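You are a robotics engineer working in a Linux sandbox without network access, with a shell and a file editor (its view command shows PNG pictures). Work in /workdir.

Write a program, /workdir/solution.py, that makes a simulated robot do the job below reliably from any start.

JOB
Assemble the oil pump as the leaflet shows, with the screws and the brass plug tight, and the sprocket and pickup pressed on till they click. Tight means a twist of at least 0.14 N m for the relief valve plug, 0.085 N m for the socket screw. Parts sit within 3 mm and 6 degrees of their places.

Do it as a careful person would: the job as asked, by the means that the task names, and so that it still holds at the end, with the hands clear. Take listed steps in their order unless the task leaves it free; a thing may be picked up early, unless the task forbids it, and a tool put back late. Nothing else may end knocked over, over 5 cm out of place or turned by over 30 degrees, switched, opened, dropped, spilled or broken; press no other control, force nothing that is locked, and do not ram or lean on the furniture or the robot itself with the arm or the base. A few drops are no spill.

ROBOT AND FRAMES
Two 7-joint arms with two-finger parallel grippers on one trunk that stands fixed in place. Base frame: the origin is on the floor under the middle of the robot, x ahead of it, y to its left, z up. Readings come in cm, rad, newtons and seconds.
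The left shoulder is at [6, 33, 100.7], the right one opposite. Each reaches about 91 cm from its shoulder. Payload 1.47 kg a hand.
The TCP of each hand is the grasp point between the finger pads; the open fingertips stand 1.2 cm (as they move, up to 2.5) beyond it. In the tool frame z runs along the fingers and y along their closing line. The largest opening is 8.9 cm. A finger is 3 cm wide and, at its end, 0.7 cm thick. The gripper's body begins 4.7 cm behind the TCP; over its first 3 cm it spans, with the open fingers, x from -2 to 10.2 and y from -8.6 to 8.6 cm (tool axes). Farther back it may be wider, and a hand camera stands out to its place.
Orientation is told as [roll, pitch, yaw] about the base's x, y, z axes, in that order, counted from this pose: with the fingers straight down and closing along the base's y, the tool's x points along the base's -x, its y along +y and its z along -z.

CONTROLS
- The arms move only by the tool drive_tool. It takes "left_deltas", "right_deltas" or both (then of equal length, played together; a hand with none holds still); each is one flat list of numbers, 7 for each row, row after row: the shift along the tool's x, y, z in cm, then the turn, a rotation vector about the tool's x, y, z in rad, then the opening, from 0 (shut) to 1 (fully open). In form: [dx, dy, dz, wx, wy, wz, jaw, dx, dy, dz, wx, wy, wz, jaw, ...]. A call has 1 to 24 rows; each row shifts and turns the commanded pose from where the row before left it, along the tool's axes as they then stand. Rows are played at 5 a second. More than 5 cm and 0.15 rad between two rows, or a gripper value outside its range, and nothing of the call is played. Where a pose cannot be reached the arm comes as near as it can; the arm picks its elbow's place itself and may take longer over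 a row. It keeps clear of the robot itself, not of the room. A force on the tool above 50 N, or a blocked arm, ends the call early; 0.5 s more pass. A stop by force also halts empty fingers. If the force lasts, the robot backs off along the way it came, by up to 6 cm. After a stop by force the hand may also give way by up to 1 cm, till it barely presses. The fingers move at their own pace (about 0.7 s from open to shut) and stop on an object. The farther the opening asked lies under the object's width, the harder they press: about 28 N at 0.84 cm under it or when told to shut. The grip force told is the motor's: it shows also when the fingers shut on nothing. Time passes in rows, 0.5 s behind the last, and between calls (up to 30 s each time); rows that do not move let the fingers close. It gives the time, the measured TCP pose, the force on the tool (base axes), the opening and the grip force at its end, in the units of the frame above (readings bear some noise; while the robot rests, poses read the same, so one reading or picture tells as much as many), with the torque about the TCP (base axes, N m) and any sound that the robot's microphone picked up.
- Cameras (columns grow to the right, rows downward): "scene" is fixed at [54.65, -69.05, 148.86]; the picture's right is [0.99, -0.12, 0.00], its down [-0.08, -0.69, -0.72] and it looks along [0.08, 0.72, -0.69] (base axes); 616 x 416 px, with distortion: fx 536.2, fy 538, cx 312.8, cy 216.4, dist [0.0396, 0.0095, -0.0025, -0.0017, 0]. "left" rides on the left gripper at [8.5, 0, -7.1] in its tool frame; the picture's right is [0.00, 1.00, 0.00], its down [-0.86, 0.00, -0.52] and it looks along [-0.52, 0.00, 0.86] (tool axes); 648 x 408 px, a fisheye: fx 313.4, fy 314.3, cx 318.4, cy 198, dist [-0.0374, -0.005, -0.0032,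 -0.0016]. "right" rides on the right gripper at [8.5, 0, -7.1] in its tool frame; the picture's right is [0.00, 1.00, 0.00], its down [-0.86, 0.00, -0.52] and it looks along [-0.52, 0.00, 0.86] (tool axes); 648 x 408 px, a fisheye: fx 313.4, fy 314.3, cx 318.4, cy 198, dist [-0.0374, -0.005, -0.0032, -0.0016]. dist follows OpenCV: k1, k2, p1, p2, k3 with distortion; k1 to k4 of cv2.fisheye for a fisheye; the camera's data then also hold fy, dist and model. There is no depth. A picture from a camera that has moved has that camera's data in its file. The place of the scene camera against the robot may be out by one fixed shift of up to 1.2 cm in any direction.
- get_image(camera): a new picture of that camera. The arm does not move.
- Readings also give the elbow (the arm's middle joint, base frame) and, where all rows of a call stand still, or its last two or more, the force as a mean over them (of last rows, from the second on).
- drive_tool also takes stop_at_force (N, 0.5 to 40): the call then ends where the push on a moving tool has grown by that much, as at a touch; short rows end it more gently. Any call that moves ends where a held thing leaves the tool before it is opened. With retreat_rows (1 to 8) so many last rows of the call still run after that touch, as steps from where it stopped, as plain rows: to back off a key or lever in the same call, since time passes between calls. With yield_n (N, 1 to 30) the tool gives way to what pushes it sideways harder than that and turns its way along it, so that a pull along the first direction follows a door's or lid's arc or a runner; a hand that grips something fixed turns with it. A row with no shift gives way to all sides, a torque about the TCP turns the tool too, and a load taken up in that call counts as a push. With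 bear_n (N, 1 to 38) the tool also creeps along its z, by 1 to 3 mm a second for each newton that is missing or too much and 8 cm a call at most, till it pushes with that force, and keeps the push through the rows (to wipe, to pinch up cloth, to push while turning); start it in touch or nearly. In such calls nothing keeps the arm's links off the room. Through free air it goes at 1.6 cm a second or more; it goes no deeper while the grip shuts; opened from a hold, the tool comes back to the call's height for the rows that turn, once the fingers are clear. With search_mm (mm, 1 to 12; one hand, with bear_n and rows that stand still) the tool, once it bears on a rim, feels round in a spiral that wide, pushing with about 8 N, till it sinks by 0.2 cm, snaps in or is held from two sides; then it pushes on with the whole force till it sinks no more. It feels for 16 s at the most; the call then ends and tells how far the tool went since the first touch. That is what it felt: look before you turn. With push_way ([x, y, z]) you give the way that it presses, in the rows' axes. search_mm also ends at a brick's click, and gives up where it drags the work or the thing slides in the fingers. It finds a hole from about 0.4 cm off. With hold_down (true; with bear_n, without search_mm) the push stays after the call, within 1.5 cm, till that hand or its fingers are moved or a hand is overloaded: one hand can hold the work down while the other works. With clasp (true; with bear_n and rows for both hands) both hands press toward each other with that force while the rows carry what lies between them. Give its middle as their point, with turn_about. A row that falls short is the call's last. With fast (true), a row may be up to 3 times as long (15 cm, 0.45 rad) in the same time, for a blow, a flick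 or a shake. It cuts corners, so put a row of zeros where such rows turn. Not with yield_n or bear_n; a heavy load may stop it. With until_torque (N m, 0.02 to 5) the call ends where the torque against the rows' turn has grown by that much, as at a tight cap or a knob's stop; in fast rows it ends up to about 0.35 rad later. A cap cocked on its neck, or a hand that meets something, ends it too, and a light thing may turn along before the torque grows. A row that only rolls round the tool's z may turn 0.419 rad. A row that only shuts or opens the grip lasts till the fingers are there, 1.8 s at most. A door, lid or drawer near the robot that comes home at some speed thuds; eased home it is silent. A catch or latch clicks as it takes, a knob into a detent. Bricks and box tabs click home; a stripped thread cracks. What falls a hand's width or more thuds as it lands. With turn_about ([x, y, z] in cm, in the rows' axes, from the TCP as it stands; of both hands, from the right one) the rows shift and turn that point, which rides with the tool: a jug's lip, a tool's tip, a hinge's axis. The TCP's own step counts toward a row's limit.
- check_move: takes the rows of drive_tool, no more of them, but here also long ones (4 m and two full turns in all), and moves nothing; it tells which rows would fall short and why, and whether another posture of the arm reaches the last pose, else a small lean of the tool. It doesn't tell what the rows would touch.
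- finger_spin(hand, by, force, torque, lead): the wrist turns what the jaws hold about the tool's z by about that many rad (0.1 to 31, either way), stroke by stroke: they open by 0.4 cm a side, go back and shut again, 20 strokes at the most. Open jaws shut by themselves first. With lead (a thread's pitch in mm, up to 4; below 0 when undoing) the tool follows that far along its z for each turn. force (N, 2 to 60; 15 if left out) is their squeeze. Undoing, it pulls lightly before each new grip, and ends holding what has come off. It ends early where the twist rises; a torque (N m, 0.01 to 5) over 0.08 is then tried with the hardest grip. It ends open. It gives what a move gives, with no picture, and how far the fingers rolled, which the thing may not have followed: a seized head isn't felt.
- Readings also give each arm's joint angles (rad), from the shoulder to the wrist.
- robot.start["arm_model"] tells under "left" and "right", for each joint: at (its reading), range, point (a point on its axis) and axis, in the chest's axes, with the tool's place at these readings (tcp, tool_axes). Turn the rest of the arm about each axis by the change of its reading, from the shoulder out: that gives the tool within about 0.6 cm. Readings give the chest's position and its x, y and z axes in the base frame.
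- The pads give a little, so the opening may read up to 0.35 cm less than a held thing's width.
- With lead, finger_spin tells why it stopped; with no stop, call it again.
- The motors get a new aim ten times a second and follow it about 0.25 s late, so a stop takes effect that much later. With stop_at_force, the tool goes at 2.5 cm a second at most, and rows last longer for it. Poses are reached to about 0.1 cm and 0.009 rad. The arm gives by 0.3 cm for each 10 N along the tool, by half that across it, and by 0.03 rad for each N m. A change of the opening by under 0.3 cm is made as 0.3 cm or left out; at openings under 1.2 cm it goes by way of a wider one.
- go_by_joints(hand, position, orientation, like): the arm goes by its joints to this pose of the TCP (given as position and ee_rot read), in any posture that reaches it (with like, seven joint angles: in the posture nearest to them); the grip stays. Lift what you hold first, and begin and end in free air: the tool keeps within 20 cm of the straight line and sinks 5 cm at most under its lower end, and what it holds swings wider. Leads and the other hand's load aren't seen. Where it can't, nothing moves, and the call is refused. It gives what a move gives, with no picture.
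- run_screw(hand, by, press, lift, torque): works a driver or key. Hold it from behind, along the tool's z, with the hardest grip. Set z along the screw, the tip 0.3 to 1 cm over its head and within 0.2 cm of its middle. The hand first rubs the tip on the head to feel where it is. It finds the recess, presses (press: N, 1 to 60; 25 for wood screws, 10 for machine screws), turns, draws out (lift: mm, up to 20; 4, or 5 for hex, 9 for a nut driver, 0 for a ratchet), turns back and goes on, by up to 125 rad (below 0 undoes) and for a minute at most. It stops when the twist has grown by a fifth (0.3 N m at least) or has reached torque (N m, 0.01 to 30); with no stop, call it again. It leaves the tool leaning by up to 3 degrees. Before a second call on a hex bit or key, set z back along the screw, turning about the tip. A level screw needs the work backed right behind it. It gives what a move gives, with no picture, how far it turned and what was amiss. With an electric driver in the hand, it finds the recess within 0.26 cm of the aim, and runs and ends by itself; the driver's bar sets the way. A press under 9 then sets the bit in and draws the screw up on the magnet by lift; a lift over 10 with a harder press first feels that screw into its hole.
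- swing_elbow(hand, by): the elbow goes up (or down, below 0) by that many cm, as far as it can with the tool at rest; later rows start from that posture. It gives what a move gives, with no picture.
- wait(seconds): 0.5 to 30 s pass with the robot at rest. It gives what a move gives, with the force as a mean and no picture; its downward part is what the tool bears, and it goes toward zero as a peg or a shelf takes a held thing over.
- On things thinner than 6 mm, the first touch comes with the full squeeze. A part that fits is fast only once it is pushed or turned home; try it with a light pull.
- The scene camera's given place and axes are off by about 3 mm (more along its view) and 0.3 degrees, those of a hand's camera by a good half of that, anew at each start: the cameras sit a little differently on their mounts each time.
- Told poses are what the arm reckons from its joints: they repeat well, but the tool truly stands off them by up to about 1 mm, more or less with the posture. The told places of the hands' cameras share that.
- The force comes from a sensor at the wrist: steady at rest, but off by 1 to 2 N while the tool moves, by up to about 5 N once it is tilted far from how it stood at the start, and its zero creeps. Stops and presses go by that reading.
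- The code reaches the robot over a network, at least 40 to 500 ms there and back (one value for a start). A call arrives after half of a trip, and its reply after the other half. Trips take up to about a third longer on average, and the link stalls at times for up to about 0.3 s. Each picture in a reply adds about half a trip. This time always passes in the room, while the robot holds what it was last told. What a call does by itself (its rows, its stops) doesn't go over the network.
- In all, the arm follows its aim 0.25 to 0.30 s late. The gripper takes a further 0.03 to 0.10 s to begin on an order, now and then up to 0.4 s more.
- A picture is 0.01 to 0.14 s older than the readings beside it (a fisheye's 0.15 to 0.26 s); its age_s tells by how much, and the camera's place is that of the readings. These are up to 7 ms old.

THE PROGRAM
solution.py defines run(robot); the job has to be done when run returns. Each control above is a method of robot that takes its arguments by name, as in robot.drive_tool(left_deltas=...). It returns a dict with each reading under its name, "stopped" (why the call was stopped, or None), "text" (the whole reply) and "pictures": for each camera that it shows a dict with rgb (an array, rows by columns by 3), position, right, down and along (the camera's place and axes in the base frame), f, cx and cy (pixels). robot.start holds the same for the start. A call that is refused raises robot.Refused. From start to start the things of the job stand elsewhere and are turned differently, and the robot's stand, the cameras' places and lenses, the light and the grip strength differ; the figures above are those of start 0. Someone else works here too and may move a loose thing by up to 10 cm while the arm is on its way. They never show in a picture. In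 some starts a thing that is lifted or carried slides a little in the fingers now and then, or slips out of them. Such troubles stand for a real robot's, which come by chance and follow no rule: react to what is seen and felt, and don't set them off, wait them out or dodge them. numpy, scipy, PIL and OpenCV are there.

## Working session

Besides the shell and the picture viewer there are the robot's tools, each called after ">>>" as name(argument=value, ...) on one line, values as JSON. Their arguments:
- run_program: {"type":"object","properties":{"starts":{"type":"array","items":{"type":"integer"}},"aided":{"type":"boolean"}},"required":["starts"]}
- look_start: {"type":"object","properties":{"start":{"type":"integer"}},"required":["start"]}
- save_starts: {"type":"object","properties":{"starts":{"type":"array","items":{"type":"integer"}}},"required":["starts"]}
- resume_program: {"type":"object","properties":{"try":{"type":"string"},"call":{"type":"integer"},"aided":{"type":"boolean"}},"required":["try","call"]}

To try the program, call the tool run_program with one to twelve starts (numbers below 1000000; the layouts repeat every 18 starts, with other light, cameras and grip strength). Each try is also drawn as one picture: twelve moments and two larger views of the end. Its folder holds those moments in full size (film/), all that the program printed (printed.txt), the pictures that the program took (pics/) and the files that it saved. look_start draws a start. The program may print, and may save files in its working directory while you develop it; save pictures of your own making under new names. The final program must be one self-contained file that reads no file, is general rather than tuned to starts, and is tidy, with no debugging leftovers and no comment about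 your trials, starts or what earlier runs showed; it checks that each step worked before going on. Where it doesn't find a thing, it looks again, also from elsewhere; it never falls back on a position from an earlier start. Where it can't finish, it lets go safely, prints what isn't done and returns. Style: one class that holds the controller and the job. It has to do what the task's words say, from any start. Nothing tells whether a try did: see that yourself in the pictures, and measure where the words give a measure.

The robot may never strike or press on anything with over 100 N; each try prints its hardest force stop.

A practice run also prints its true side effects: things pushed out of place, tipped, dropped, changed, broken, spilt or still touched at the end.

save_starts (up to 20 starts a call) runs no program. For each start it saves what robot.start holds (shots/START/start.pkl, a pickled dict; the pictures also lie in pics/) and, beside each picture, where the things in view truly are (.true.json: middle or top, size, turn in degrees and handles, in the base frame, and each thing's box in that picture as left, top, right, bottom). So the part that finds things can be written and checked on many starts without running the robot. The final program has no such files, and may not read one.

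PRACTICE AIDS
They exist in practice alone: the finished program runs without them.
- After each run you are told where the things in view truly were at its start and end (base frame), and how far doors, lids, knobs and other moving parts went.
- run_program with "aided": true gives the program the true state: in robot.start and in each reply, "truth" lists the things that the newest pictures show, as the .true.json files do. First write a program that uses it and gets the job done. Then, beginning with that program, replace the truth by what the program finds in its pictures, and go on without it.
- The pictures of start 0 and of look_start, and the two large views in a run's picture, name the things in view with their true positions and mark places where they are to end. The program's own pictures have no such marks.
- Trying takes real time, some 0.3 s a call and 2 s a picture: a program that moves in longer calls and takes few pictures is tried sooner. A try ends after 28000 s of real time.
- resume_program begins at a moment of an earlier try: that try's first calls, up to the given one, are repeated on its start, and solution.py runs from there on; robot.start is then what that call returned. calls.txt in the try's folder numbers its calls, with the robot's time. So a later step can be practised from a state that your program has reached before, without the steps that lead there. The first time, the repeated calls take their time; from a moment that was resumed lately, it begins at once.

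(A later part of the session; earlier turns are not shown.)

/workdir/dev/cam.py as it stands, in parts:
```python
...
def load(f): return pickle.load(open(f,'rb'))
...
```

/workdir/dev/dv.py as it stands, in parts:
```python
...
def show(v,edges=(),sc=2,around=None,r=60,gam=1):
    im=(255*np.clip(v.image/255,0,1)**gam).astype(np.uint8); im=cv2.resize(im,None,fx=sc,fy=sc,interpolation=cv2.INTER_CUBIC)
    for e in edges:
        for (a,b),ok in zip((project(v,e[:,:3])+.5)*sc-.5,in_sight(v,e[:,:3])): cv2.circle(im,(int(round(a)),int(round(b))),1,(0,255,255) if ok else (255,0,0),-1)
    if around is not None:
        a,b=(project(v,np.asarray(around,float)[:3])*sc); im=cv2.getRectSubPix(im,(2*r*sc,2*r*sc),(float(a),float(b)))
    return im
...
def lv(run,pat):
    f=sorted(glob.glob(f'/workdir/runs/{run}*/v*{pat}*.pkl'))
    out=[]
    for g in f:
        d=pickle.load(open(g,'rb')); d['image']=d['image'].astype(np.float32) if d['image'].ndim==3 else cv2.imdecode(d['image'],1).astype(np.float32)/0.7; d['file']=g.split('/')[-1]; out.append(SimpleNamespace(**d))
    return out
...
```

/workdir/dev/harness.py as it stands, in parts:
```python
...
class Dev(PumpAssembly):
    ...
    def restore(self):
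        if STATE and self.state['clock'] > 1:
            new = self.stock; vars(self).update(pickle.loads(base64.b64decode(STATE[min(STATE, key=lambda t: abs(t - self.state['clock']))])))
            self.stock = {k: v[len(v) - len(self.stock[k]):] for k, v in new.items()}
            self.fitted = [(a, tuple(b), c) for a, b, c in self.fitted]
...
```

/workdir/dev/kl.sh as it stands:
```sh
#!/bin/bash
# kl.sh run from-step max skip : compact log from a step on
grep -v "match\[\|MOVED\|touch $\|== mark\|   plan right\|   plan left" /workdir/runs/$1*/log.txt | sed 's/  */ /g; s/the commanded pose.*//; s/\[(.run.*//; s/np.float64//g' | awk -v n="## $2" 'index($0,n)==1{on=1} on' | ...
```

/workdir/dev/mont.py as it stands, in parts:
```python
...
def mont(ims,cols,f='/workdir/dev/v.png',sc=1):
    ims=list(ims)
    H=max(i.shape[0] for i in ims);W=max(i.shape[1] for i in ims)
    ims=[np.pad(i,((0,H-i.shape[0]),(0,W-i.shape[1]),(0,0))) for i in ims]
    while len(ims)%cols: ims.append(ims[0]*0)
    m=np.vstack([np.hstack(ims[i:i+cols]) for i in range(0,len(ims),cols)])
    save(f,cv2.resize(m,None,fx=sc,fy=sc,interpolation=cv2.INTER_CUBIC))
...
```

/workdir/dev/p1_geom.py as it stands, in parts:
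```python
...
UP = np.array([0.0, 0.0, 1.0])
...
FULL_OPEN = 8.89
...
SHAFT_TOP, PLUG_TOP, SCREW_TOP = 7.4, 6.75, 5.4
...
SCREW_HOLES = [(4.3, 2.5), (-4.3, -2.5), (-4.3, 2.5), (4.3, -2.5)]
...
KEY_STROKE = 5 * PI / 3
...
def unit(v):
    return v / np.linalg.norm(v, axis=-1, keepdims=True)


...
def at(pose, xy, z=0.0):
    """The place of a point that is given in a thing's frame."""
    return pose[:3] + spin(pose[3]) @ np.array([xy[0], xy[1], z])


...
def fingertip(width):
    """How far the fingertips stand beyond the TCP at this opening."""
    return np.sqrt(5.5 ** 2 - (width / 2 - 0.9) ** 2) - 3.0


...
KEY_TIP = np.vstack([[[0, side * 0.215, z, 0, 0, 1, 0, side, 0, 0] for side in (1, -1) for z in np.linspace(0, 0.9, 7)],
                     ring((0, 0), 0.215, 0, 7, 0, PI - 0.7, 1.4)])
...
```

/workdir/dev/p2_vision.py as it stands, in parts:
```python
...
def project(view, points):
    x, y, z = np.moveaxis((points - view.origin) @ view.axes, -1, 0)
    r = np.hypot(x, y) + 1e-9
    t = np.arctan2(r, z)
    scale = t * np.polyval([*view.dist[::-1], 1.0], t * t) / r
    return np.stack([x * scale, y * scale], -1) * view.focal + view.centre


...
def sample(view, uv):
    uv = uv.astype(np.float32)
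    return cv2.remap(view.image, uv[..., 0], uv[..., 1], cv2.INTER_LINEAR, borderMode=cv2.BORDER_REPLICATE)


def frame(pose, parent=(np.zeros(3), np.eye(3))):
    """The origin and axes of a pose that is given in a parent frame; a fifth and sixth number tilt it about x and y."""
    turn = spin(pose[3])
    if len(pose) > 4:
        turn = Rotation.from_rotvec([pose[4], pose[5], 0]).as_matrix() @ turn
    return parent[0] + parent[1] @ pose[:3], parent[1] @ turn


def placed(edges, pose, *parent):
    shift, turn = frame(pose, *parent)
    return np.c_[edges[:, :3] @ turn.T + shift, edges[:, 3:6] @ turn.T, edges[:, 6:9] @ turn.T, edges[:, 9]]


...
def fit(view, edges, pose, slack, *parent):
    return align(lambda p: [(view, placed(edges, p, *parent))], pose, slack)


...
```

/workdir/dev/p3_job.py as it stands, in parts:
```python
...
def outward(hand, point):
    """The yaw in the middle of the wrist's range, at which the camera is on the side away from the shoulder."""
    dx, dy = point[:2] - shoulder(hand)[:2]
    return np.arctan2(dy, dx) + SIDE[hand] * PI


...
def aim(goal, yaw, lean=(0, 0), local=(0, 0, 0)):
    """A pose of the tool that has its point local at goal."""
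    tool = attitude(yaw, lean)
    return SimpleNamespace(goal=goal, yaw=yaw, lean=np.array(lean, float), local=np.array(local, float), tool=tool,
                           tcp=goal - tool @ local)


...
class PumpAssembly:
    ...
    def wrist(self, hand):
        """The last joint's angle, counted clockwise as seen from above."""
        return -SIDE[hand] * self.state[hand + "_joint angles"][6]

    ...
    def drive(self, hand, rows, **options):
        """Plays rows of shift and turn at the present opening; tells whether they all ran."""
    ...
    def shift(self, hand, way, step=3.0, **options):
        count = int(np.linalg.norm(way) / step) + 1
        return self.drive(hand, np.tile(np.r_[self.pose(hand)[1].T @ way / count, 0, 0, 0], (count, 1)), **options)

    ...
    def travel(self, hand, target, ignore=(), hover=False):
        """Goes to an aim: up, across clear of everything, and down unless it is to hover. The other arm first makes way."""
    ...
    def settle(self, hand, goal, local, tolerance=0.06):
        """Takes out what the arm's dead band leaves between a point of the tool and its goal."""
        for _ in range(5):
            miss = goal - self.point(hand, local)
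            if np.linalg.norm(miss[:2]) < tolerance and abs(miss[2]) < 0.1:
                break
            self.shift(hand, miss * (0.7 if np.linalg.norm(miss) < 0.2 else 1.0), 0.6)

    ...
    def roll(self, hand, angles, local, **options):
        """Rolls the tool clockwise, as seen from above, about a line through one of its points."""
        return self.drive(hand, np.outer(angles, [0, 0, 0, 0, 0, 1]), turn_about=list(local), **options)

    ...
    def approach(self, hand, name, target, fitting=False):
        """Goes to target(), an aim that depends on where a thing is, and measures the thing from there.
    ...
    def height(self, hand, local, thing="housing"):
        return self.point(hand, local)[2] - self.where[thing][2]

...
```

```bash
cd /workdir/dev && W=300 ./kl.sh 035_start112 "tighten screw 1" 26; echo =====; W=300 ./kl.sh 035_start114 "tighten screw 1" 22
```

```text
## tighten screw 1
 grip right key 1.55 [0.56 0.13 0.26] [-0.05 -0.03 9.81]
 g0.63 i[-0.08 0.04 10.44] 4.18 4.16 g-0.02 i[ 0.48 0.04 10.42] 5.22 4.94 5.28 4.17 g-0.03 i[ 0.45 0.01 10.39] 5.27 5.28 5.27 5.27 g-0.02 i[-0.6 -0.01 10.37] g-0.01 i[ 0.4 0.05 10.36]
 inserted key block 1.31 of 3.45 calls 8 [0.09 0.03]
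 grip right key 1.55 [0.68 0.18 0.56] [ 0.04 -0.01 9.79]
 g-0.1 i[-0.08 -0.13 9.69] 5.9 5.91 5.86 5.88 5.88 5.91 g0.59 i[-0.5 0.08 10.28] 5.3 5.28 5.68 5.71 g0.37 i[-0. -0. 10.65] g0.02 i[-0. -0. 10.67] p3.98 p3.97 p3.98 p0.61
 inserted key block 3.39 of 3.45 calls 39 [-0.03 -0.02]
 grip right key 1.55 [0.82 1.68 1.12] [0.02 0.01 9.76]
 g0. i[-0.19 -0.12 9.76] 5.23 5. 5.32 5.31 g0.05 i[-0.31 0.01 9.81] 5.09 5.07 5.08 5.05 g-0.07 i[-0.2 0.01 9.73] 5.29 4.88 5.84 5.86 g0.62 i[-0.43 0.04 10.36] 5.23 5.24 5.18 5.22 g-0.03 i[-0.37 0.03 10.33] 5.1 5.11 5.19 5.2
!! tighten screw 1: the screw does not get tight (938) 
 g-0.03 i[-0.26 -0.07 10.31]
 inserted key block 1.33 of 3.45 calls 5 [ 0.06 -0.06]
 grip right key 1.55 [0.64 0.22 1.11] [0. 0.02 9.72]
 g-0.12 i[-0.11 0.01 9.6 ] 5.12 5.02 5. 4.77 4.83 4.7 4.68 4.64 4.61 4.55 4.66 4.5 4.47 STOP 4.46
-0.01 0.02 0.07 0.08 0.10 0.14 0.14 0.16 twist True 9 z 4.47
## tighten screw 2
 g0.01 i[-0.13 -0.01 9.61] 5.32 5.01 5.68 5.56 g0.17 i[-0.23 0.04 9.78] 5.36 4.98 5.09 4.91 5.12 4.85 4.93 4.79 4.79 STOP 4.74 4.73 4.66 4.67 STOP 4.61
0.01 0.01 0.01 0.02 0.02 0.02 0.02 0.02 0.02 0.02 0.02 0.03 0.02 0.03 0.02 0.03 0.02 0.02 0.03 twist False 20 z 4.59
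 4.61 4.55 4.53 4.47 4.51 STOP 4.44
-0.13 0.02 0.02 0.19 twist True 5 z 4.44
## tighten screw 3
 g-0. i[-0.19 -0.06 9.78] 5.37 5.29 5.63 5.64 g0.34 i[-0. -0. 10.12] 5. 4.69 5.15 STOP 5.17 g0.94 i[-0.68 -0.47 11.05] g-0.04 i[ 0.07 -0.65 11.01] p3.93 p3.93 p3.95 p3.93 p3.94 g-0.04 p4.00 p4.00 p3.99 p3.97 p3.99 p3.97 p3.98 p3.98 p3.98 p4.01 p4.00 p4.01 p3.98 p3.99 p3.98 p3.97 p3.97 p3.99 p3.97 p3
!! tighten screw 3: the key does not go into its place (1320) 
 g-0.06 i[-0.24 -1.02 10.91] p3.77 p3.77 p3.76 p3.74 p3.75 g0.03 p3.98 p3.96 p3.93 p3.94 p3.95 p3.95 p3.94 p3.94 p3.93 p3.92 p3.94 p3.91 p3.94 p3.93 p3.91 p3.91 p3.89 p3.90 p3.90 p3.91
 laid [52.7 -8. 76.48] pitch 72
 round[1499] key [52.7 -8. 75. ] 0.46 [47.89 -7.42 77.09] tilt 71 TRUE None
=====
## tighten screw 1
 grip right key 1.56 [-0.67 0.3 -0.4 ] [-0.01 -0. 9.87]
 g-0.03 i[-0.09 0.02 9.83] 5.2 4.92 4.87 4.83 5.39 5.32 g0.51 i[-0.25 0.03 10.34] 5.19 4.78 4.74 4.67 4.66 4.62 4.57 4.53 4.47 4.44 STOP 4.4
-0.03 0.01 0.01 0.09 0.10 0.12 0.14 0.16 twist True 9 z 4.40
## tighten screw 2
 g-0.02 i[-0.08 0.01 10.32] 5.56 5.28 5.29 5.22 5.17 5.14 5.1 5.05 5.52 5.44 g0.78 i[-0.12 0.12 11.1 ] g0.46 i[-0.12 0.12 11.56] p3.97 p4.00 p3.98
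 inserted key block 2.68 of 3.45 calls 25 [0.11 0.14]
 grip right key 1.56 [-0.86 0.61 -0.22] [0.03 0.01 9.82]
 g-0.13 i[-0.07 -0.07 9.69] 5.12 5.06 5.41 5.42 g0.46 i[-0.27 0.08 10.15] 4.81 4.59 4.57 4.5 4.48 STOP 4.49
-0.02 0.01 0.02 0.08 0.10 0.12 0.14 0.15 twist True 9 z 4.49
## tighten screw 3
 g0.04 i[-0.24 -0.04 10.19] 5. 4.97 5.29 5.18 g0. i[-0.22 0.09 10.19] 5.73 5.39 5.74 5.37 g0.43 i[ 0.1 0.01 10.62] g0.01 i[ 0.11 -0.07 10.63] p2.65
 inserted key block 1.38 of 3.45 calls 14 [0.33 0.11]
 grip right key 1.56 [-0.54 0.71 -0.65] [-0.06 0.05 9.71]
 g-0.04 i[-0.16 0.04 9.67] 5.62 5.64 5.96 5.91 g1.05 i[-0.08 0.03 10.72]
 [1013 1912s] drive_tool stopped in row 8 (right hand): the held thing left the tool 
 travel right [52.45 -0.97 87.17] 0.95 [0.01 0. ] at [52.63 -1.09 86.92] ((-4.12219930725542), array([0. , 0.01])) [0.785, 0.419, -0.213, 1.789, 0.112, 0.939, 1.504]
!! tighten screw 3: the key slipped out of the right hand (1013) 
 [1014 1914s] wait {'heard': 'thud, thud, thud, thud'}
 [1015 1915s] drive_tool {'heard': 'thud, thud'}
 round[1038] key [52.63 -1.09 75. ] 0.00
 round[1048] key [57. 0. 75.] 0.00
```

```bash
cd /workdir/dev; ls /workdir/start0/pics; python3 - <<'E'
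import json
for c in ['scene']:
    for t in json.load(open(f'/workdir/shots/0/pics/000_{c}.true.json'))['things']:
        if 'leaf' in t['name'] or 'key' in t['name'] or 'instr' in t['name']: print(t)
E
```

```text
000_left.json
000_left.png
000_right.json
000_right.png
000_scene.json
000_scene.png
```

```bash
cd /workdir && ls runs | head -40 | tr '\n' ' '; ls runs/001*/ runs/001*/pics 2>/dev/null | head -30; ls dev/*.png
```

```text
002_start1 003_start0 004_start10 005_start15 005_start2 005_start6 006_start4 007_start4 008_start4 009_start4 010_start4 011_start4 012_start4 013_start4 014_start4 015_start4 016_start4 017_start4 018_start4 019_start4 020_start4 021_start4 022_start4 023_start100 023_start101 024_start100 024_start101 024_start102 024_start103 025_start100 026_start104 026_start105 026_start106 026_start107 026_start108 026_start109 026_start110 026_start111 026_start112 026_start113 dev/l0.png
dev/l6.png
dev/v.png
dev/v2.png
```

```bash
cd /workdir && ls runs/002_start1 runs/002_start1/pics runs/003_start0 runs/003_start0/pics runs/004_start10/pics | head -60 | tr '\n' ' '; python3 -c "
from PIL import Image
for f in ['l0','l6']: print(Image.open('/workdir/dev/%s.png'%f).size)"; grep -ln -i "leaflet" dev/*.py
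```

```text
runs/002_start1: pics  runs/002_start1/pics: 000_left.json 000_left.png 000_right.json 000_right.png 000_scene.json 000_scene.png  runs/003_start0: a0.pkl calls.txt film film.png l0.pkl l1.pkl l2.pkl l3.pkl l4.pkl l5.pkl l6.pkl l7.pkl l8.pkl p0.pkl p1.pkl p2.pkl p3.pkl p4.pkl p5.pkl p6.pkl p7.pkl pics printed.txt s.pkl solution.py  runs/003_start0/pics: 000_left.json 000_left.png 000_right.json 000_right.png 000_scene.json 000_scene.png 004_right.json 004_right.png 007_right.json 007_right.png 009_right.json 009_right.png 011_right.json 011_right.png 014_right.json 014_right.png 016_right.json 016_right.png 018_right.json 018_right.png 021_right.json (1536, 1088)
(1536, 1088)
dev/p1_geom.py
dev/p3_job.py
```

View /workdir/dev/l6.png

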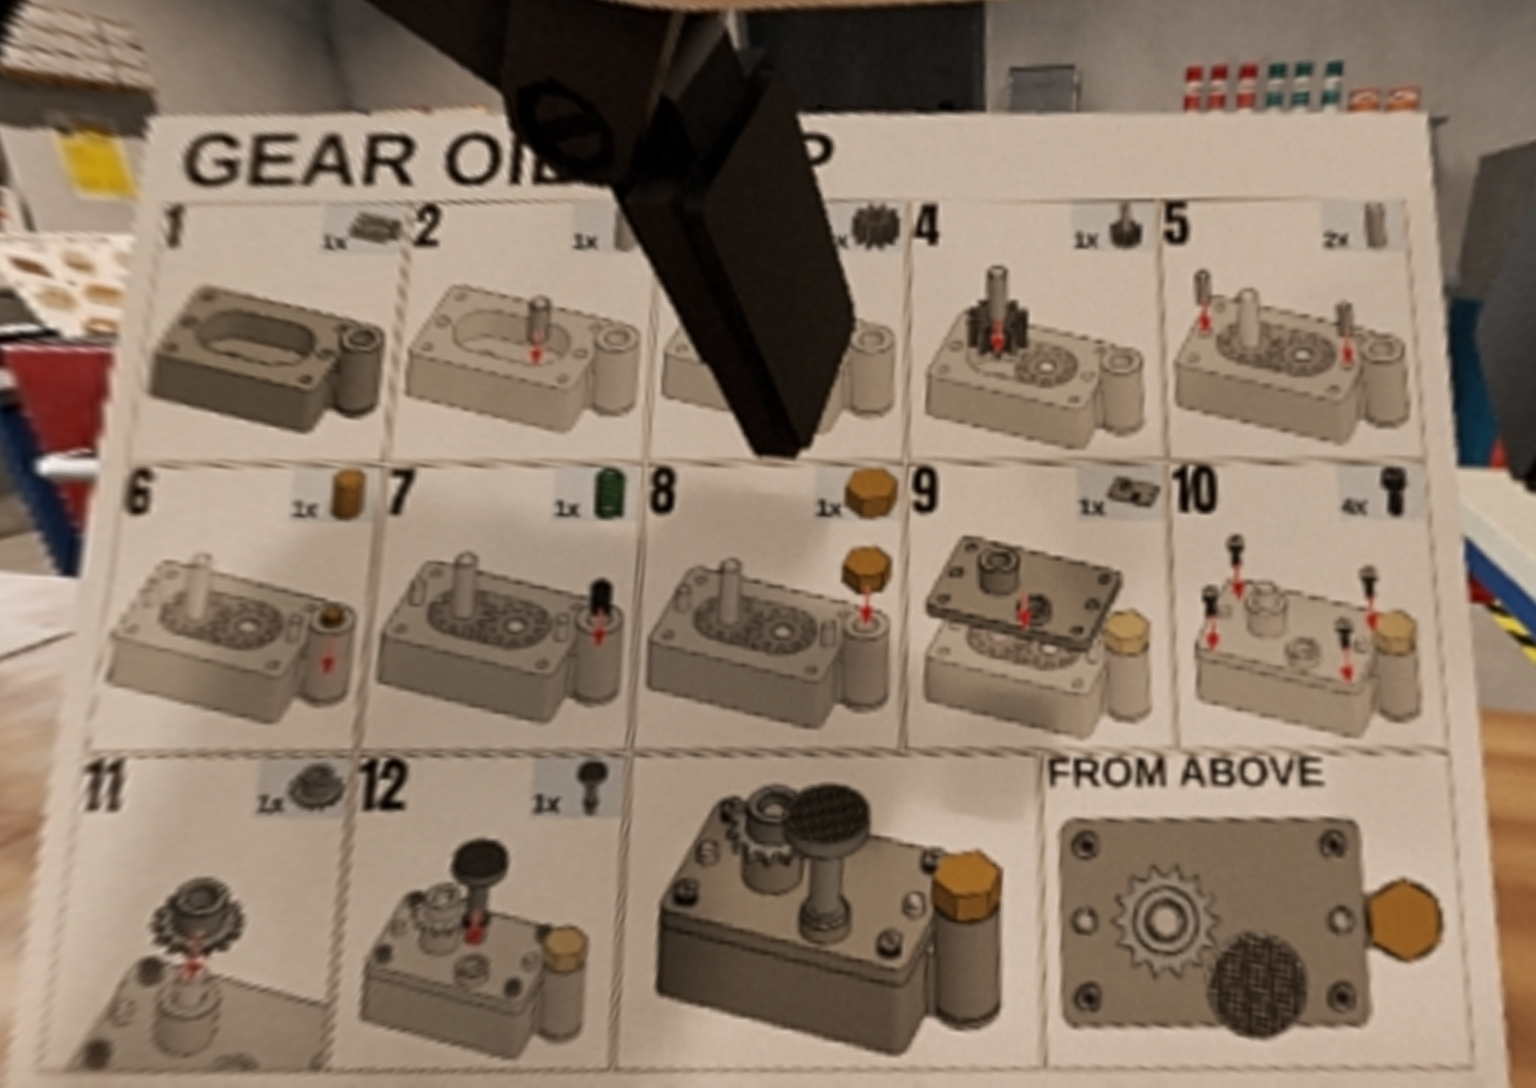

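```bash
cd /workdir/dev && cp p3_job.py old/p3_v31.py && cat build.py && cat > e15.py <<'E'
def run(robot):
    j=Dev(robot); j.restore(); import sys
    sys.stdout=open('log.txt','w',buffering=1)
    hand, local = "right", np.array([0,0,fingertip(0)])
    for hole,F in zip(SCREW_HOLES,(4,4,7,7)):
        j.opening[hand]=FULL_OPEN
        def target(z):
            place = at(j.where["housing"], hole, z)
            return aim(place, outward(hand, place) + 2.4, local=local)
        j.approach(hand,"housing",lambda: target(SCREW_TOP+4.5))
        j.opening[hand]=0
        j.travel(hand,target(SCREW_TOP+1.6)); print('hole',hole,F)
        top=SCREW_TOP
        for k in range(10):
            a=-KEY_STROKE/2-j.wrist(hand); n=int(abs(a)/0.4)+1
            j.roll(hand,[a/n]*n+[0],local)
            j.settle(hand,target(top+0.3).goal,local)
            j.drive(hand,np.outer([0]*5+[KEY_STROKE/15]*15+[0],[0,0,0,0,0,1.]),bear_n=F,until_torque=0.06)
            top=j.height(hand,local); print('     T',j.state['right_wrist_torque'], [np.round(t['centre'][2],2) for t in j.state.get('truth') or [] if t['name']=='socket screw'])
            j.shift(hand,(0.5+0.08*F)*UP,0.5)
            if j.state['clock']>1e9: break
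        j.shift(hand,3*UP)
    j.opening[hand]=FULL_OPEN
    j.approach(hand,"housing",lambda: target(SCREW_TOP+4.5))
E
python3 build.py e15.py 035_start111 16
```

```text
import sys,base64,pickle
D='/workdir/dev/'
src=''.join(open(D+f).read() for f in('p1_geom.py','p2_vision.py','p2b_fallen.py','p3_job.py'))
if len(sys.argv)>1:
    st={}
    for run,mark in zip(sys.argv[2::2],sys.argv[3::2]):
        b=open(f'/workdir/runs/{run}/mark_{mark}.pkl','rb').read(); n=pickle.loads(b)['n']
        t=float([l for l in open(f'/workdir/runs/{run}/calls.txt') if l.split()[0]==str(n)][0].split()[1])
        st[t]=base64.b64encode(b).decode(); print('resume',run,'at call',n,'t',t)
    src+=open(D+'harness.py').read()+f'\nSTATE={st!r}\n'+open(D+sys.argv[1]).read()
compile(src,'s','exec'); open('/workdir/solution.py','w').write(src)
resume 035_start111 at call 590 t 918.1
```

>>> resume_program(try="035_start111", call=590, aided=true)

```text
start 111: the program crashed; ended at 931 s after 7 calls; force stops 0; side effects: op screw is still touched; picture: runs/036_start111/film.png
truly, at the start (base frame, cm): pump housing middle [69.2, -1.1, 76.7], turned -57.0 degrees; dowel pin middle [59.0, 23.0, 75.9], turned -90.0 degrees; dowel pin middle [59.0, 19.0, 75.9], turned -90.0 degrees; idler spindle middle [59.0, 14.5, 76.2], turned -90.0 degrees; idler gear middle [73.4, 10.5, 75.1], turned -96.0 degrees; drive gear middle [64.0, 14.5, 78.2], turned -90.0 degrees; relief plunger middle [64.0, 23.0, 75.6], turned -90.0 degrees; relief spring middle [64.0, 19.0, 75.8], turned -90.0 degrees; pump cover middle [72.4, 21.1, 75.3], turned -84.0 degrees; socket screw middle [58.9, -18.1, 75.8], turned -90.0 degrees; socket screw middle [58.9, -21.7, 75.8], turned -90.0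 degrees; socket screw middle [58.9, -25.3, 75.8], turned -90.0 degrees; socket screw middle [58.9, -28.9, 75.8], turned -90.0 degrees; relief valve plug middle [63.9, -18.7, 75.8], turned -90.0 degrees; drive sprocket middle [75.4, -16.2, 74.8], turned -91.0 degrees; oil pickup middle [63.9, -23.9, 77.9], turned -90.0 degrees
truly, at the end (base frame, cm): pump housing middle [59.8, -2.5, 76.7], turned -90.0 degrees; dowel pin middle [59.8, 3.3, 77.6], turned -103.0 degrees; dowel pin middle [59.7, -5.5, 77.6], turned -81.0 degrees; idler spindle middle [59.8, -2.7, 75.8], turned -89.0 degrees; idler gear middle [59.8, -2.8, 76.3], turned -88.0 degrees; drive gear middle [59.8, 0.5, 77.9], turned -73.0 degrees; relief plunger middle [59.7, -7.7, 75.4], turned -92.0 degrees; relief spring middle [59.7, -7.7, 77.4], turned -97.0 degrees; pump cover middle [59.7, -1.1, 78.7], turned -90.0 degrees; socket screw middle [62.2, -5.4, 78.2], turned 13.0 degrees; socket screw middle [57.3, 3.2, 78.3], turned -89.0 degrees; socket screw middle [62.3, 3.2, 78.3], turned -91.0 degrees; socket screw middle [57.2, -5.4, 78.3], turned -94.0 degrees; relief valve plug middle [59.7, -7.7, 79.7], turned -142.0 degrees; drive sprocket middle [75.4, -16.2, 74.8], turned -91.0 degrees; oil pickup middle [63.9, -23.9, 77.9], turned -90.0 degrees
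Traceback (most recent call last):
  File "solution.py", line 1853, in run
    j.drive(hand,np.outer([0]*5+[KEY_STROKE/15]*15+[0],[0,0,0,0,0,1.]),bear_n=F,until_torque=0.06)
    ~~~~~~~^^^^^^^^^^^^^^^^^^^^^^^^^^^^^^^^^^^^^^^^^^^^^^^^^^^^^^^^^^^^^^^^^^^^^^^^^^^^^^^^^^^^^^^
  File "solution.py", line 1822, in drive
    if 'bear_n' in o: print('    stroke', (self.point(hand, o['turn_about']) - self.where['housing'][:3]) @ spin(self.where['housing'][3]), self.force(hand))
                                                            ~^^^^^^^^^^^^^^
KeyError: 'turn_about'
```

```bash
cd /workdir/dev && sed -i 's/bear_n=F,until_torque=0.06/bear_n=F,until_torque=0.06,turn_about=list(local)/' e15.py && python3 build.py e15.py 035_start111 16
```

```text
resume 035_start111 at call 590 t 918.1
```

>>> resume_program(try="035_start111", call=590, aided=true)

```text
start 111: the program ran to its end; ended at 1427 s after 214 calls; force stops 0; side effects: none; picture: runs/037_start111/film.png
truly, at the start (base frame, cm): pump housing middle [69.2, -1.1, 76.7], turned -57.0 degrees; dowel pin middle [59.0, 23.0, 75.9], turned -90.0 degrees; dowel pin middle [59.0, 19.0, 75.9], turned -90.0 degrees; idler spindle middle [59.0, 14.5, 76.2], turned -90.0 degrees; idler gear middle [73.4, 10.5, 75.1], turned -96.0 degrees; drive gear middle [64.0, 14.5, 78.2], turned -90.0 degrees; relief plunger middle [64.0, 23.0, 75.6], turned -90.0 degrees; relief spring middle [64.0, 19.0, 75.8], turned -90.0 degrees; pump cover middle [72.4, 21.1, 75.3], turned -84.0 degrees; socket screw middle [58.9, -18.1, 75.8], turned -90.0 degrees; socket screw middle [58.9, -21.7, 75.8], turned -90.0 degrees; socket screw middle [58.9, -25.3, 75.8], turned -90.0 degrees; socket screw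 middle [58.9, -28.9, 75.8], turned -90.0 degrees; relief valve plug middle [63.9, -18.7, 75.8], turned -90.0 degrees; drive sprocket middle [75.4, -16.2, 74.8], turned -91.0 degrees; oil pickup middle [63.9, -23.9, 77.9], turned -90.0 degrees
truly, at the end (base frame, cm): pump housing middle [59.8, -2.4, 76.7], turned -90.0 degrees; dowel pin middle [59.8, 3.4, 77.6], turned -103.0 degrees; dowel pin middle [59.7, -5.4, 77.6], turned -81.0 degrees; idler gear middle [59.8, -2.7, 76.3], turned -88.0 degrees; drive gear middle [59.8, 0.6, 77.9], turned -73.0 degrees; pump cover middle [59.8, -1.0, 78.7], turned -90.0 degrees; socket screw middle [62.3, -5.4, 77.7], turned -84.0 degrees; socket screw middle [57.3, 3.3, 77.7], turned -85.0 degrees; socket screw middle [62.3, 3.2, 77.7], turned -88.0 degrees; socket screw middle [57.3, -5.3, 77.7], turned -102.0 degrees; relief valve plug middle [59.8, -7.7, 79.7], turned -142.0 degrees; drive sprocket middle [75.4, -16.2, 74.8], turned -91.0 degrees; oil pickup middle [63.9, -23.9, 77.9], turned -90.0 degrees; t-handle hex key middle [75.6, -26.4, 79.7], turned -90.0 degrees; yellow scrap tray middle [72.5, 45.5, 75.5], turned -90.0 degrees; pump leaflet middle [93.9, -0.1, 87.3], turned -83.0 degrees
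```

```bash
cd /workdir/dev && cat ../runs/037*/log.txt | sed 's/  */ /g' | awk '/stroke/{printf "%s", $0; next}{print}' | cut -c1-150
```

```text
 match[593] housing 1.0 [59.8 -1.11 74.03 -1.58] 0.73 1.04
hole (4.3, 2.5) 4
0.01 stroke [4.36 2.54 5.32] [-1.8 -0.9 4.5] T [0.04, -0.02, 0.01] [np.float64(78.2), np.float64(78.3), np.float64(78.3), np.float64(78.3)]
 stroke [4.26 2.48 5.24] [-0.3 -0.9 3.4] T [0.06, -0.03, 0.01] [np.float64(78.1), np.float64(78.3), np.float64(78.3), np.float64(78.3)]
 stroke [4.37 2.56 5.17] [-2. -2. 5.4] T [0.02, 0.0, 0.02] [np.float64(78.1), np.float64(78.3), np.float64(78.3), np.float64(78.3)]
 stroke [4.3 2.47 5.1 ] [-0.1 -0.4 3.5] T [0.07, -0.04, 0.01] [np.float64(78.0), np.float64(78.3), np.float64(78.3), np.float64(78.3)]
 stroke [4.34 2.55 5.02] [-0.7 -0.8 3.6] T [0.08, -0.02, 0.02] [np.float64(77.9), np.float64(78.3), np.float64(78.3), np.float64(78.3)]
 stroke [4.24 2.49 4.97] [-0.4 0.3 4.5] T [0.07, -0.08, 0.01] [np.float64(77.9), np.float64(78.3), np.float64(78.3), np.float64(78.3)]
 stroke [4.28 2.5 4.87] [-0.2 -0.1 3.4] T [0.0, -0.03, 0.01] [np.float64(77.8), np.float64(78.3), np.float64(78.3), np.float64(78.3)]
 stroke [4.29 2.52 4.79] [-1.2 -0.5 5.1] T [0.03, -0.04, 0.01] [np.float64(77.7), np.float64(78.3), np.float64(78.3), np.float64(78.3)]
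 stroke [4.38 2.52 4.81] [ 0.4 -0.9 3.8] T [0.0, -0.02, 0.01] [np.float64(77.7), np.float64(78.3), np.float64(78.3), np.float64(78.3)]
 stroke [4.32 2.51 4.79] [0. 0.1 3.6] T [0.09, -0.06, 0.01] [np.float64(77.7), np.float64(78.3), np.float64(78.3), np.float64(78.3)]
 match[646] housing 1.0 [59.79 -1.11 74. -1.58] 0.75 1.04
hole (-4.3, -2.5) 4
0.02 stroke [-4.25 -2.53 5.34] [-0.5 -0.2 3.5] T [0.01, -0.03, 0.02] [np.float64(77.7), np.float64(78.2), np.float64(78.3), np.float64(78.3)]
 stroke [-4.31 -2.48 5.27] [-1.2 -0.8 3.7] T [0.05, -0.01, 0.01] [np.float64(77.7), np.float64(78.1), np.float64(78.3), np.float64(78.3)]
 stroke [-4.31 -2.53 5.19] [ 1. -0.4 2.9] T [0.0, -0.05, 0.01] [np.float64(77.7), np.float64(78.1), np.float64(78.3), np.float64(78.3)]
 stroke [-4.29 -2.53 5.12] [-1.2 -0.8 3.4] T [0.03, -0.03, 0.01] [np.float64(77.7), np.float64(78.0), np.float64(78.3), np.float64(78.3)]
 stroke [-4.27 -2.52 5.05] [-0.5 -0.7 3.9] T [0.04, 0.03, 0.02] [np.float64(77.7), np.float64(77.9), np.float64(78.3), np.float64(78.3)]
 stroke [-4.31 -2.52 4.97] [-0.7 -0.1 3.4] T [0.06, -0.04, 0.01] [np.float64(77.7), np.float64(77.8), np.float64(78.3), np.float64(78.3)]
 stroke [-4.33 -2.5 4.89] [ 0.1 -0.4 3.8] T [0.02, -0.01, 0.01] [np.float64(77.7), np.float64(77.8), np.float64(78.3), np.float64(78.3)]
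 stroke [-4.27 -2.46 4.85] [-0.4 -0.2 4. ] T [0.0, -0.02, 0.01] [np.float64(77.7), np.float64(77.7), np.float64(78.3), np.float64(78.3)]
 stroke [-4.3 -2.46 4.82] [ 0. -0.5 3.4] T [0.06, -0.04, 0.01] [np.float64(77.7), np.float64(77.7), np.float64(78.3), np.float64(78.3)]
 stroke [-4.2 -2.45 4.84] [-0.7 -0.7 4. ] T [0.0, -0.02, 0.01] [np.float64(77.7), np.float64(77.7), np.float64(78.3), np.float64(78.3)]
 match[701] housing 1.0 [59.78 -1.03 74.06 -1.58] 0.66 0.94
hole (-4.3, 2.5) 7
0.02 stroke [-4.15 2.76 5.28] [-0.4 -3. 6.5] T [-0.04, -0.01, 0.04] [np.float64(77.7), np.float64(77.7), np.float64(78.2), np.float64(78.3)]
 stroke [-4.19 2.64 5.22] [-1. -3.1 6.6] T [0.02, 0.02, 0.01] [np.float64(77.7), np.float64(77.7), np.float64(78.1), np.float64(78.3)]
 stroke [-4.14 2.66 5.15] [-0.9 -2.8 6.6] T [-0.03, 0.03, 0.03] [np.float64(77.7), np.float64(77.7), np.float64(78.1), np.float64(78.3)]
 stroke [-4.19 2.61 5.06] [-1.1 -2.9 6.5] T [-0.02, -0.04, 0.01] [np.float64(77.7), np.float64(77.7), np.float64(78.0), np.float64(78.3)]
 stroke [-4.18 2.72 4.95] [-1.6 -3.2 7.8] T [-0.06, 0.05, 0.02] [np.float64(77.7), np.float64(77.7), np.float64(77.9), np.float64(78.3)]
 stroke [-4.23 2.63 4.89] [-1.1 -3. 6.5] T [-0.03, -0.04, 0.02] [np.float64(77.7), np.float64(77.7), np.float64(77.8), np.float64(78.3)]
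 stroke [-4.19 2.59 4.82] [-1.6 -2.3 6.7] T [0.01, -0.01, 0.02] [np.float64(77.7), np.float64(77.7), np.float64(77.7), np.float64(78.3)]
 stroke [-4.27 2.72 4.75] [ 1.5 -1.6 6.8] T [0.01, -0.04, 0.02] [np.float64(77.7), np.float64(77.7), np.float64(77.7), np.float64(78.3)]
 stroke [-4.25 2.65 4.77] [ 0.9 -1.2 6.4] T [0.03, -0.05, 0.03] [np.float64(77.7), np.float64(77.7), np.float64(77.7), np.float64(78.3)]
 [750 1294s] drive_tool stopped in row 15 (right hand): the torque grew by the amount asked 
 stroke [-4.36 2.58 4.77] [-1.2 0.3 2.3] T [0.06, -0.01, 0.02] [np.float64(77.7), np.float64(77.7), np.float64(77.7), np.float64(78.3)]
 match[755] housing 1.0 [59.8 -1.07 74.04 -1.58] 0.71 1.05
hole (4.3, -2.5) 7
0.02 stroke [ 4.41 -2.4 5.27] [-1.8 -2.8 6.2] T [-0.01, -0.03, 0.03] [np.float64(77.7), np.float64(77.7), np.float64(77.7), np.float64(78.2)]
 stroke [ 4.38 -2.42 5.21] [-2.3 -2.8 6.7] T [0.0, -0.01, 0.03] [np.float64(77.7), np.float64(77.7), np.float64(77.7), np.float64(78.1)]
 stroke [ 4.34 -2.45 5.15] [-2.1 -2.9 6.6] T [0.01, -0.02, 0.03] [np.float64(77.7), np.float64(77.7), np.float64(77.7), np.float64(78.1)]
 stroke [ 4.36 -2.42 5.05] [-2.1 -2.9 6.5] T [0.02, -0.03, 0.02] [np.float64(77.7), np.float64(77.7), np.float64(77.7), np.float64(78.0)]
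 stroke [ 4.35 -2.44 4.95] [-1. -1.6 6. ] T [0.0, 0.01, 0.01] [np.float64(77.7), np.float64(77.7), np.float64(77.7), np.float64(77.9)]
 stroke [ 4.34 -2.47 4.88] [-3.1 -3.2 8.5] T [-0.03, 0.02, 0.03] [np.float64(77.7), np.float64(77.7), np.float64(77.7), np.float64(77.8)]
 stroke [ 4.39 -2.37 4.81] [-0.5 -2.5 7.1] T [-0.01, 0.0, 0.01] [np.float64(77.7), np.float64(77.7), np.float64(77.7), np.float64(77.7)]
 stroke [ 4.32 -2.37 4.78] [-0.9 -2. 7.9] T [0.01, 0.0, 0.02] [np.float64(77.7), np.float64(77.7), np.float64(77.7), np.float64(77.7)]
 stroke [ 4.43 -2.39 4.78] [-2.1 -3.3 8.6] T [0.0, 0.02, 0.05] [np.float64(77.7), np.float64(77.7), np.float64(77.7), np.float64(77.7)]
 stroke [ 4.36 -2.41 4.77] [-0.7 -2. 8.3] T [0.01, -0.01, 0.03] [np.float64(77.7), np.float64(77.7), np.float64(77.7), np.float64(77.7)]
 match[804] housing 1.0 [59.79 -1.05 74.03 -1.58] 0.66 1.00
```

```bash
cd /workdir/dev && cat >> p2_vision.py <<'E'


def shaft_end(view, guess):
    """Where the key's dark shaft ends against the wood, at the height of guess; None if that is not in sight."""
    towards, steps = unit((view.origin - guess) * [1, 1, 0]), np.arange(-1.8, 1.8, 0.03)
    grid = guess + steps[:, None, None] * towards + steps[:, None] * np.cross(UP, towards)
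    red = sample(view, project(view, grid))[..., 0]
    wood = cv2.morphologyEx(red, cv2.MORPH_CLOSE, np.ones((1, 35)))
    _, patches, measures, _ = cv2.connectedComponentsWithStats((red < 0.72 * wood).astype(np.uint8))
    areas = measures[1:, cv2.CC_STAT_AREA]
    if areas.max(initial=0) < 60:
        return None
    rows, columns = np.nonzero(patches == 1 + areas.argmax())
    return grid[rows.max() - 7, round(columns[rows > rows.max() - 12].mean())]
E
cat > t.py <<'E'
from dv import *
ims=[];D=[]
for s in (106,107,108,111,112,114,115,119,120,121,122):
  for v in lv('035_start%d'%s,'_key'):
    if not v.held: continue
    o=v.tcp+v.tool@v.held.foot
    if o[2]>76.6: continue
    up=v.held.axes[:,2]; c=np.array([0,1.,0]); ax=np.c_[np.cross(c,up),c,up]
    ch,sh=max((fit(v,KEY_TIP,[x,y,0,0,0,0],[.2,.15,0,0,0,0],(o,v.tool@ax)) for x in (0,.3,-.3) for y in (0,)),key=lambda r:r[1])
    old=frame(ch,(o,v.tool@ax))[0]
    t=shaft_end(v,o)
    d=None if t is None else (t-old)@v.tool
    if d is not None and sh>0.8: D.append(d)
    if d is None or np.linalg.norm(d)>0.15:
        e=[placed(KEY_TIP,np.zeros(6),(t,v.tool@ax))] if t is not None else []
        im=show(v,e,2,o+0.5*UP,40,0.7); cv2.putText(im,'%d %s'%(s,v.file[1:5]),(2,12),0,0.4,(255,255,0),1); ims.append(im)
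print(len(D),np.median(D,0),np.std(D,0),len(ims))
mont(ims[::max(1,len(ims)//40)][:48],8)
E
python3 t.py
```

```text
15 [-0.005 -0.01   0.   ] [0.021 0.035 0.002] 61
```

View /workdir/dev/v.png

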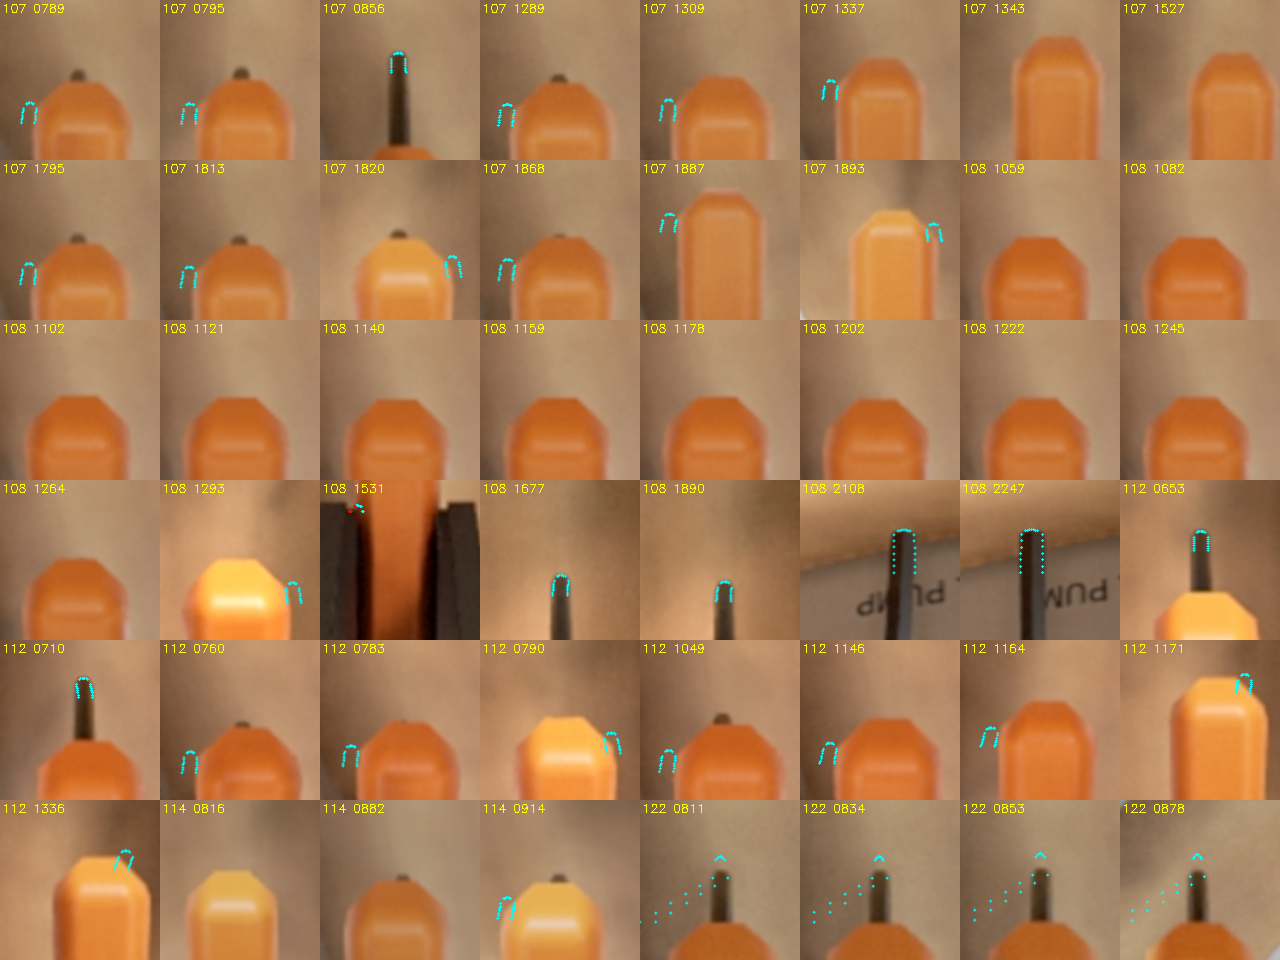

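```bash
cd /workdir/dev && for s in 106 115 121 111 119 120; do echo == $s; W=260 ./kl.sh 035_start$s "put the key" 3 2; done; grep -h "true\[.*key" ../runs/035_start{106,115,121,111,119,120}*/log.txt | sed 's/  */ /g' | cut -c1-50 | tail -8
```

```text
== 106
 g0.07 i[-0.04 -0.15 9.72] p3.59 p3.58 p3.59 p3.61 p3.61 g0.07 p3.52 p3.58 p3.51 p3.53 p3.56 p3.53 p3.51 p3.99 p3.56 p4.02 p4.02 p3.52 p4.00 p3.51 p3.99 p4.01 p3.53 p4.02 p4.01 p3.51
!! put the key back: the key does not go into its place (1043) 
 g-0. i[ 0.11 -0.07 9.79] p3.96 p3.90 p3.93 p3.87 p4.04 g0.09 p3.73 p3.70 p3.78 p3.69 p3.80 p3.76 p3.76 p3.84 p4.02 p3.88 p3.81 p4.10 p3.84 p4.10 p3.79 p4.15 p3.98 p3.88 p4.06 p3.83
== 115
 g-0.04 i[-0.02 -0.04 9.54] p3.39 p3.37 p3.42 p3.38 p3.38 g0.06 p3.32 p3.35 p3.33 p3.30 p3.33 p3.90 p3.32 p3.34 p3.93 p3.34 p3.35 p3.97 p3.33 p3.89 p3.97 p3.33 p3.96 p3.99 p3.91 p3.99
!! put the key back: the key does not go into its place (1025) 
 g0.03 i[-0.06 0.01 9.62] p3.64 p3.61 p3.59 p3.58 p3.54 g-0.01 p3.59 p3.66 p3.59 p3.59 p3.63 p3.59 p3.59 p3.53 p3.59 p3.45 p3.56 p3.93 p3.49 p3.57 p3.42 p3.49 p3.93 p3.92 p3.58 p3.93
== 121
 g-0.04 i[0.02 0.05 9.76] p3.11 p3.15 p3.13 p3.14 p3.12 g0.01 p3.17 p3.15 p3.16 p3.16 p3.17 p3.93 p3.17 p3.16 p3.17 p3.16 p3.13 p4.01 p4.02 p3.99 p4.02 p3.19 p4.03 p4.02 p3.95 p4.01
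!! put the key back: the key does not go into its place (1006) 
 g-0.02 i[-0.18 -0.05 9.76] p3.61 p3.60 p3.57 p3.59 p3.58 g0.07 p3.50 p3.50 p3.50 p3.51 p3.50 p3.55 p3.50 p3.47 p3.51 p3.99 p3.50 p3.51 p3.98 p3.51 p3.46 p3.96 p3.52 p4.01 p4.00 p3.49
== 111
 g-0.05 i[0.03 0.09 9.7 ]
 inserted key block 2.39 of 3.45 calls 3 [ 0.11 -0. ]
 excess -0.17
== 119
 g-0.07 i[-0.02 0.03 9.63]
 inserted key block 1.36 of 3.45 calls 5 [0.11 0.04]
 excess -0.09
== 120
 g-0.04 i[ 0.05 -0.03 9.73]
 inserted key block 2.26 of 3.45 calls 4 [ 0.03 -0.04]
 excess -0.11
```

```bash
cd /workdir/dev && cat > t.py <<'E'
from dv import *
ims=[]
for s in (106,115,121,111,119,120):
  V=[v for v in lv('035_start%d'%s,'_key') if v.held and (v.tcp+v.tool@v.held.foot)[2]<76.6]
  n=int([l for l in open(glob.glob('/workdir/runs/035_start%d*/log.txt'%s)[0]) if l.startswith('== mark 20')][0].split()[4])
  for v in (V[0],[v for v in V if int(v.file[1:5])>n][0]):
    im=show(v,[],2,v.tcp+v.tool@np.array([0,0,4.5]),55,0.7); cv2.putText(im,'%d %s'%(s,v.file[1:5]),(2,12),0,0.4,(255,255,0),1); ims.append(im)
mont(ims,6)
E
python3 t.py; grep -n -A14 "## put the key back" ../runs/035_start106*/log.txt | cut -c1-120; sed -n '/^ *9[0-9][0-9] /p' ../runs/035_start106*/calls.txt | head -3 | cut -c1-200
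```

```text
316:## put the key back
317-      [837 1521s] drive_tool stopped in row 17 (right hand): touch 
318-   gauge [-0.    0.01  0.07]
319-   inspect [-0.04 -0.15  9.72] [-0.04 -0.16 -0.  ] [-0. -0. -0.]
320-      [844 1532s] drive_tool stopped in row 8 (right hand): touch 
321-   press 4 0.14 3.62 -> 3.59 [ 3.2 -0.3  1.2]
322-      [850 1542s] drive_tool stopped in row 9 (right hand): touch 
323-   press 4 0.14 3.66 -> 3.58 [ 2.7 -0.2  1.4]
324-      [856 1552s] drive_tool stopped in row 9 (right hand): touch 
325-   press 4 0.14 3.59 -> 3.59 [2.8 0.7 1. ]
326-      [862 1562s] drive_tool stopped in row 9 (right hand): touch 
327-   press 4 0.14 3.61 -> 3.61 [ 0.  -0.1  1.6]
328-      [868 1571s] drive_tool stopped in row 7 (right hand): touch 
329-   press 4 0.14 3.79 -> 3.61 [3.5 0.2 0.8]
330-      [877 1594s] drive_tool stopped in row 17 (right hand): touch 
900 1632.7 s drive_tool
901 1635.5 s drive_tool
902 1638.3 s drive_tool
```

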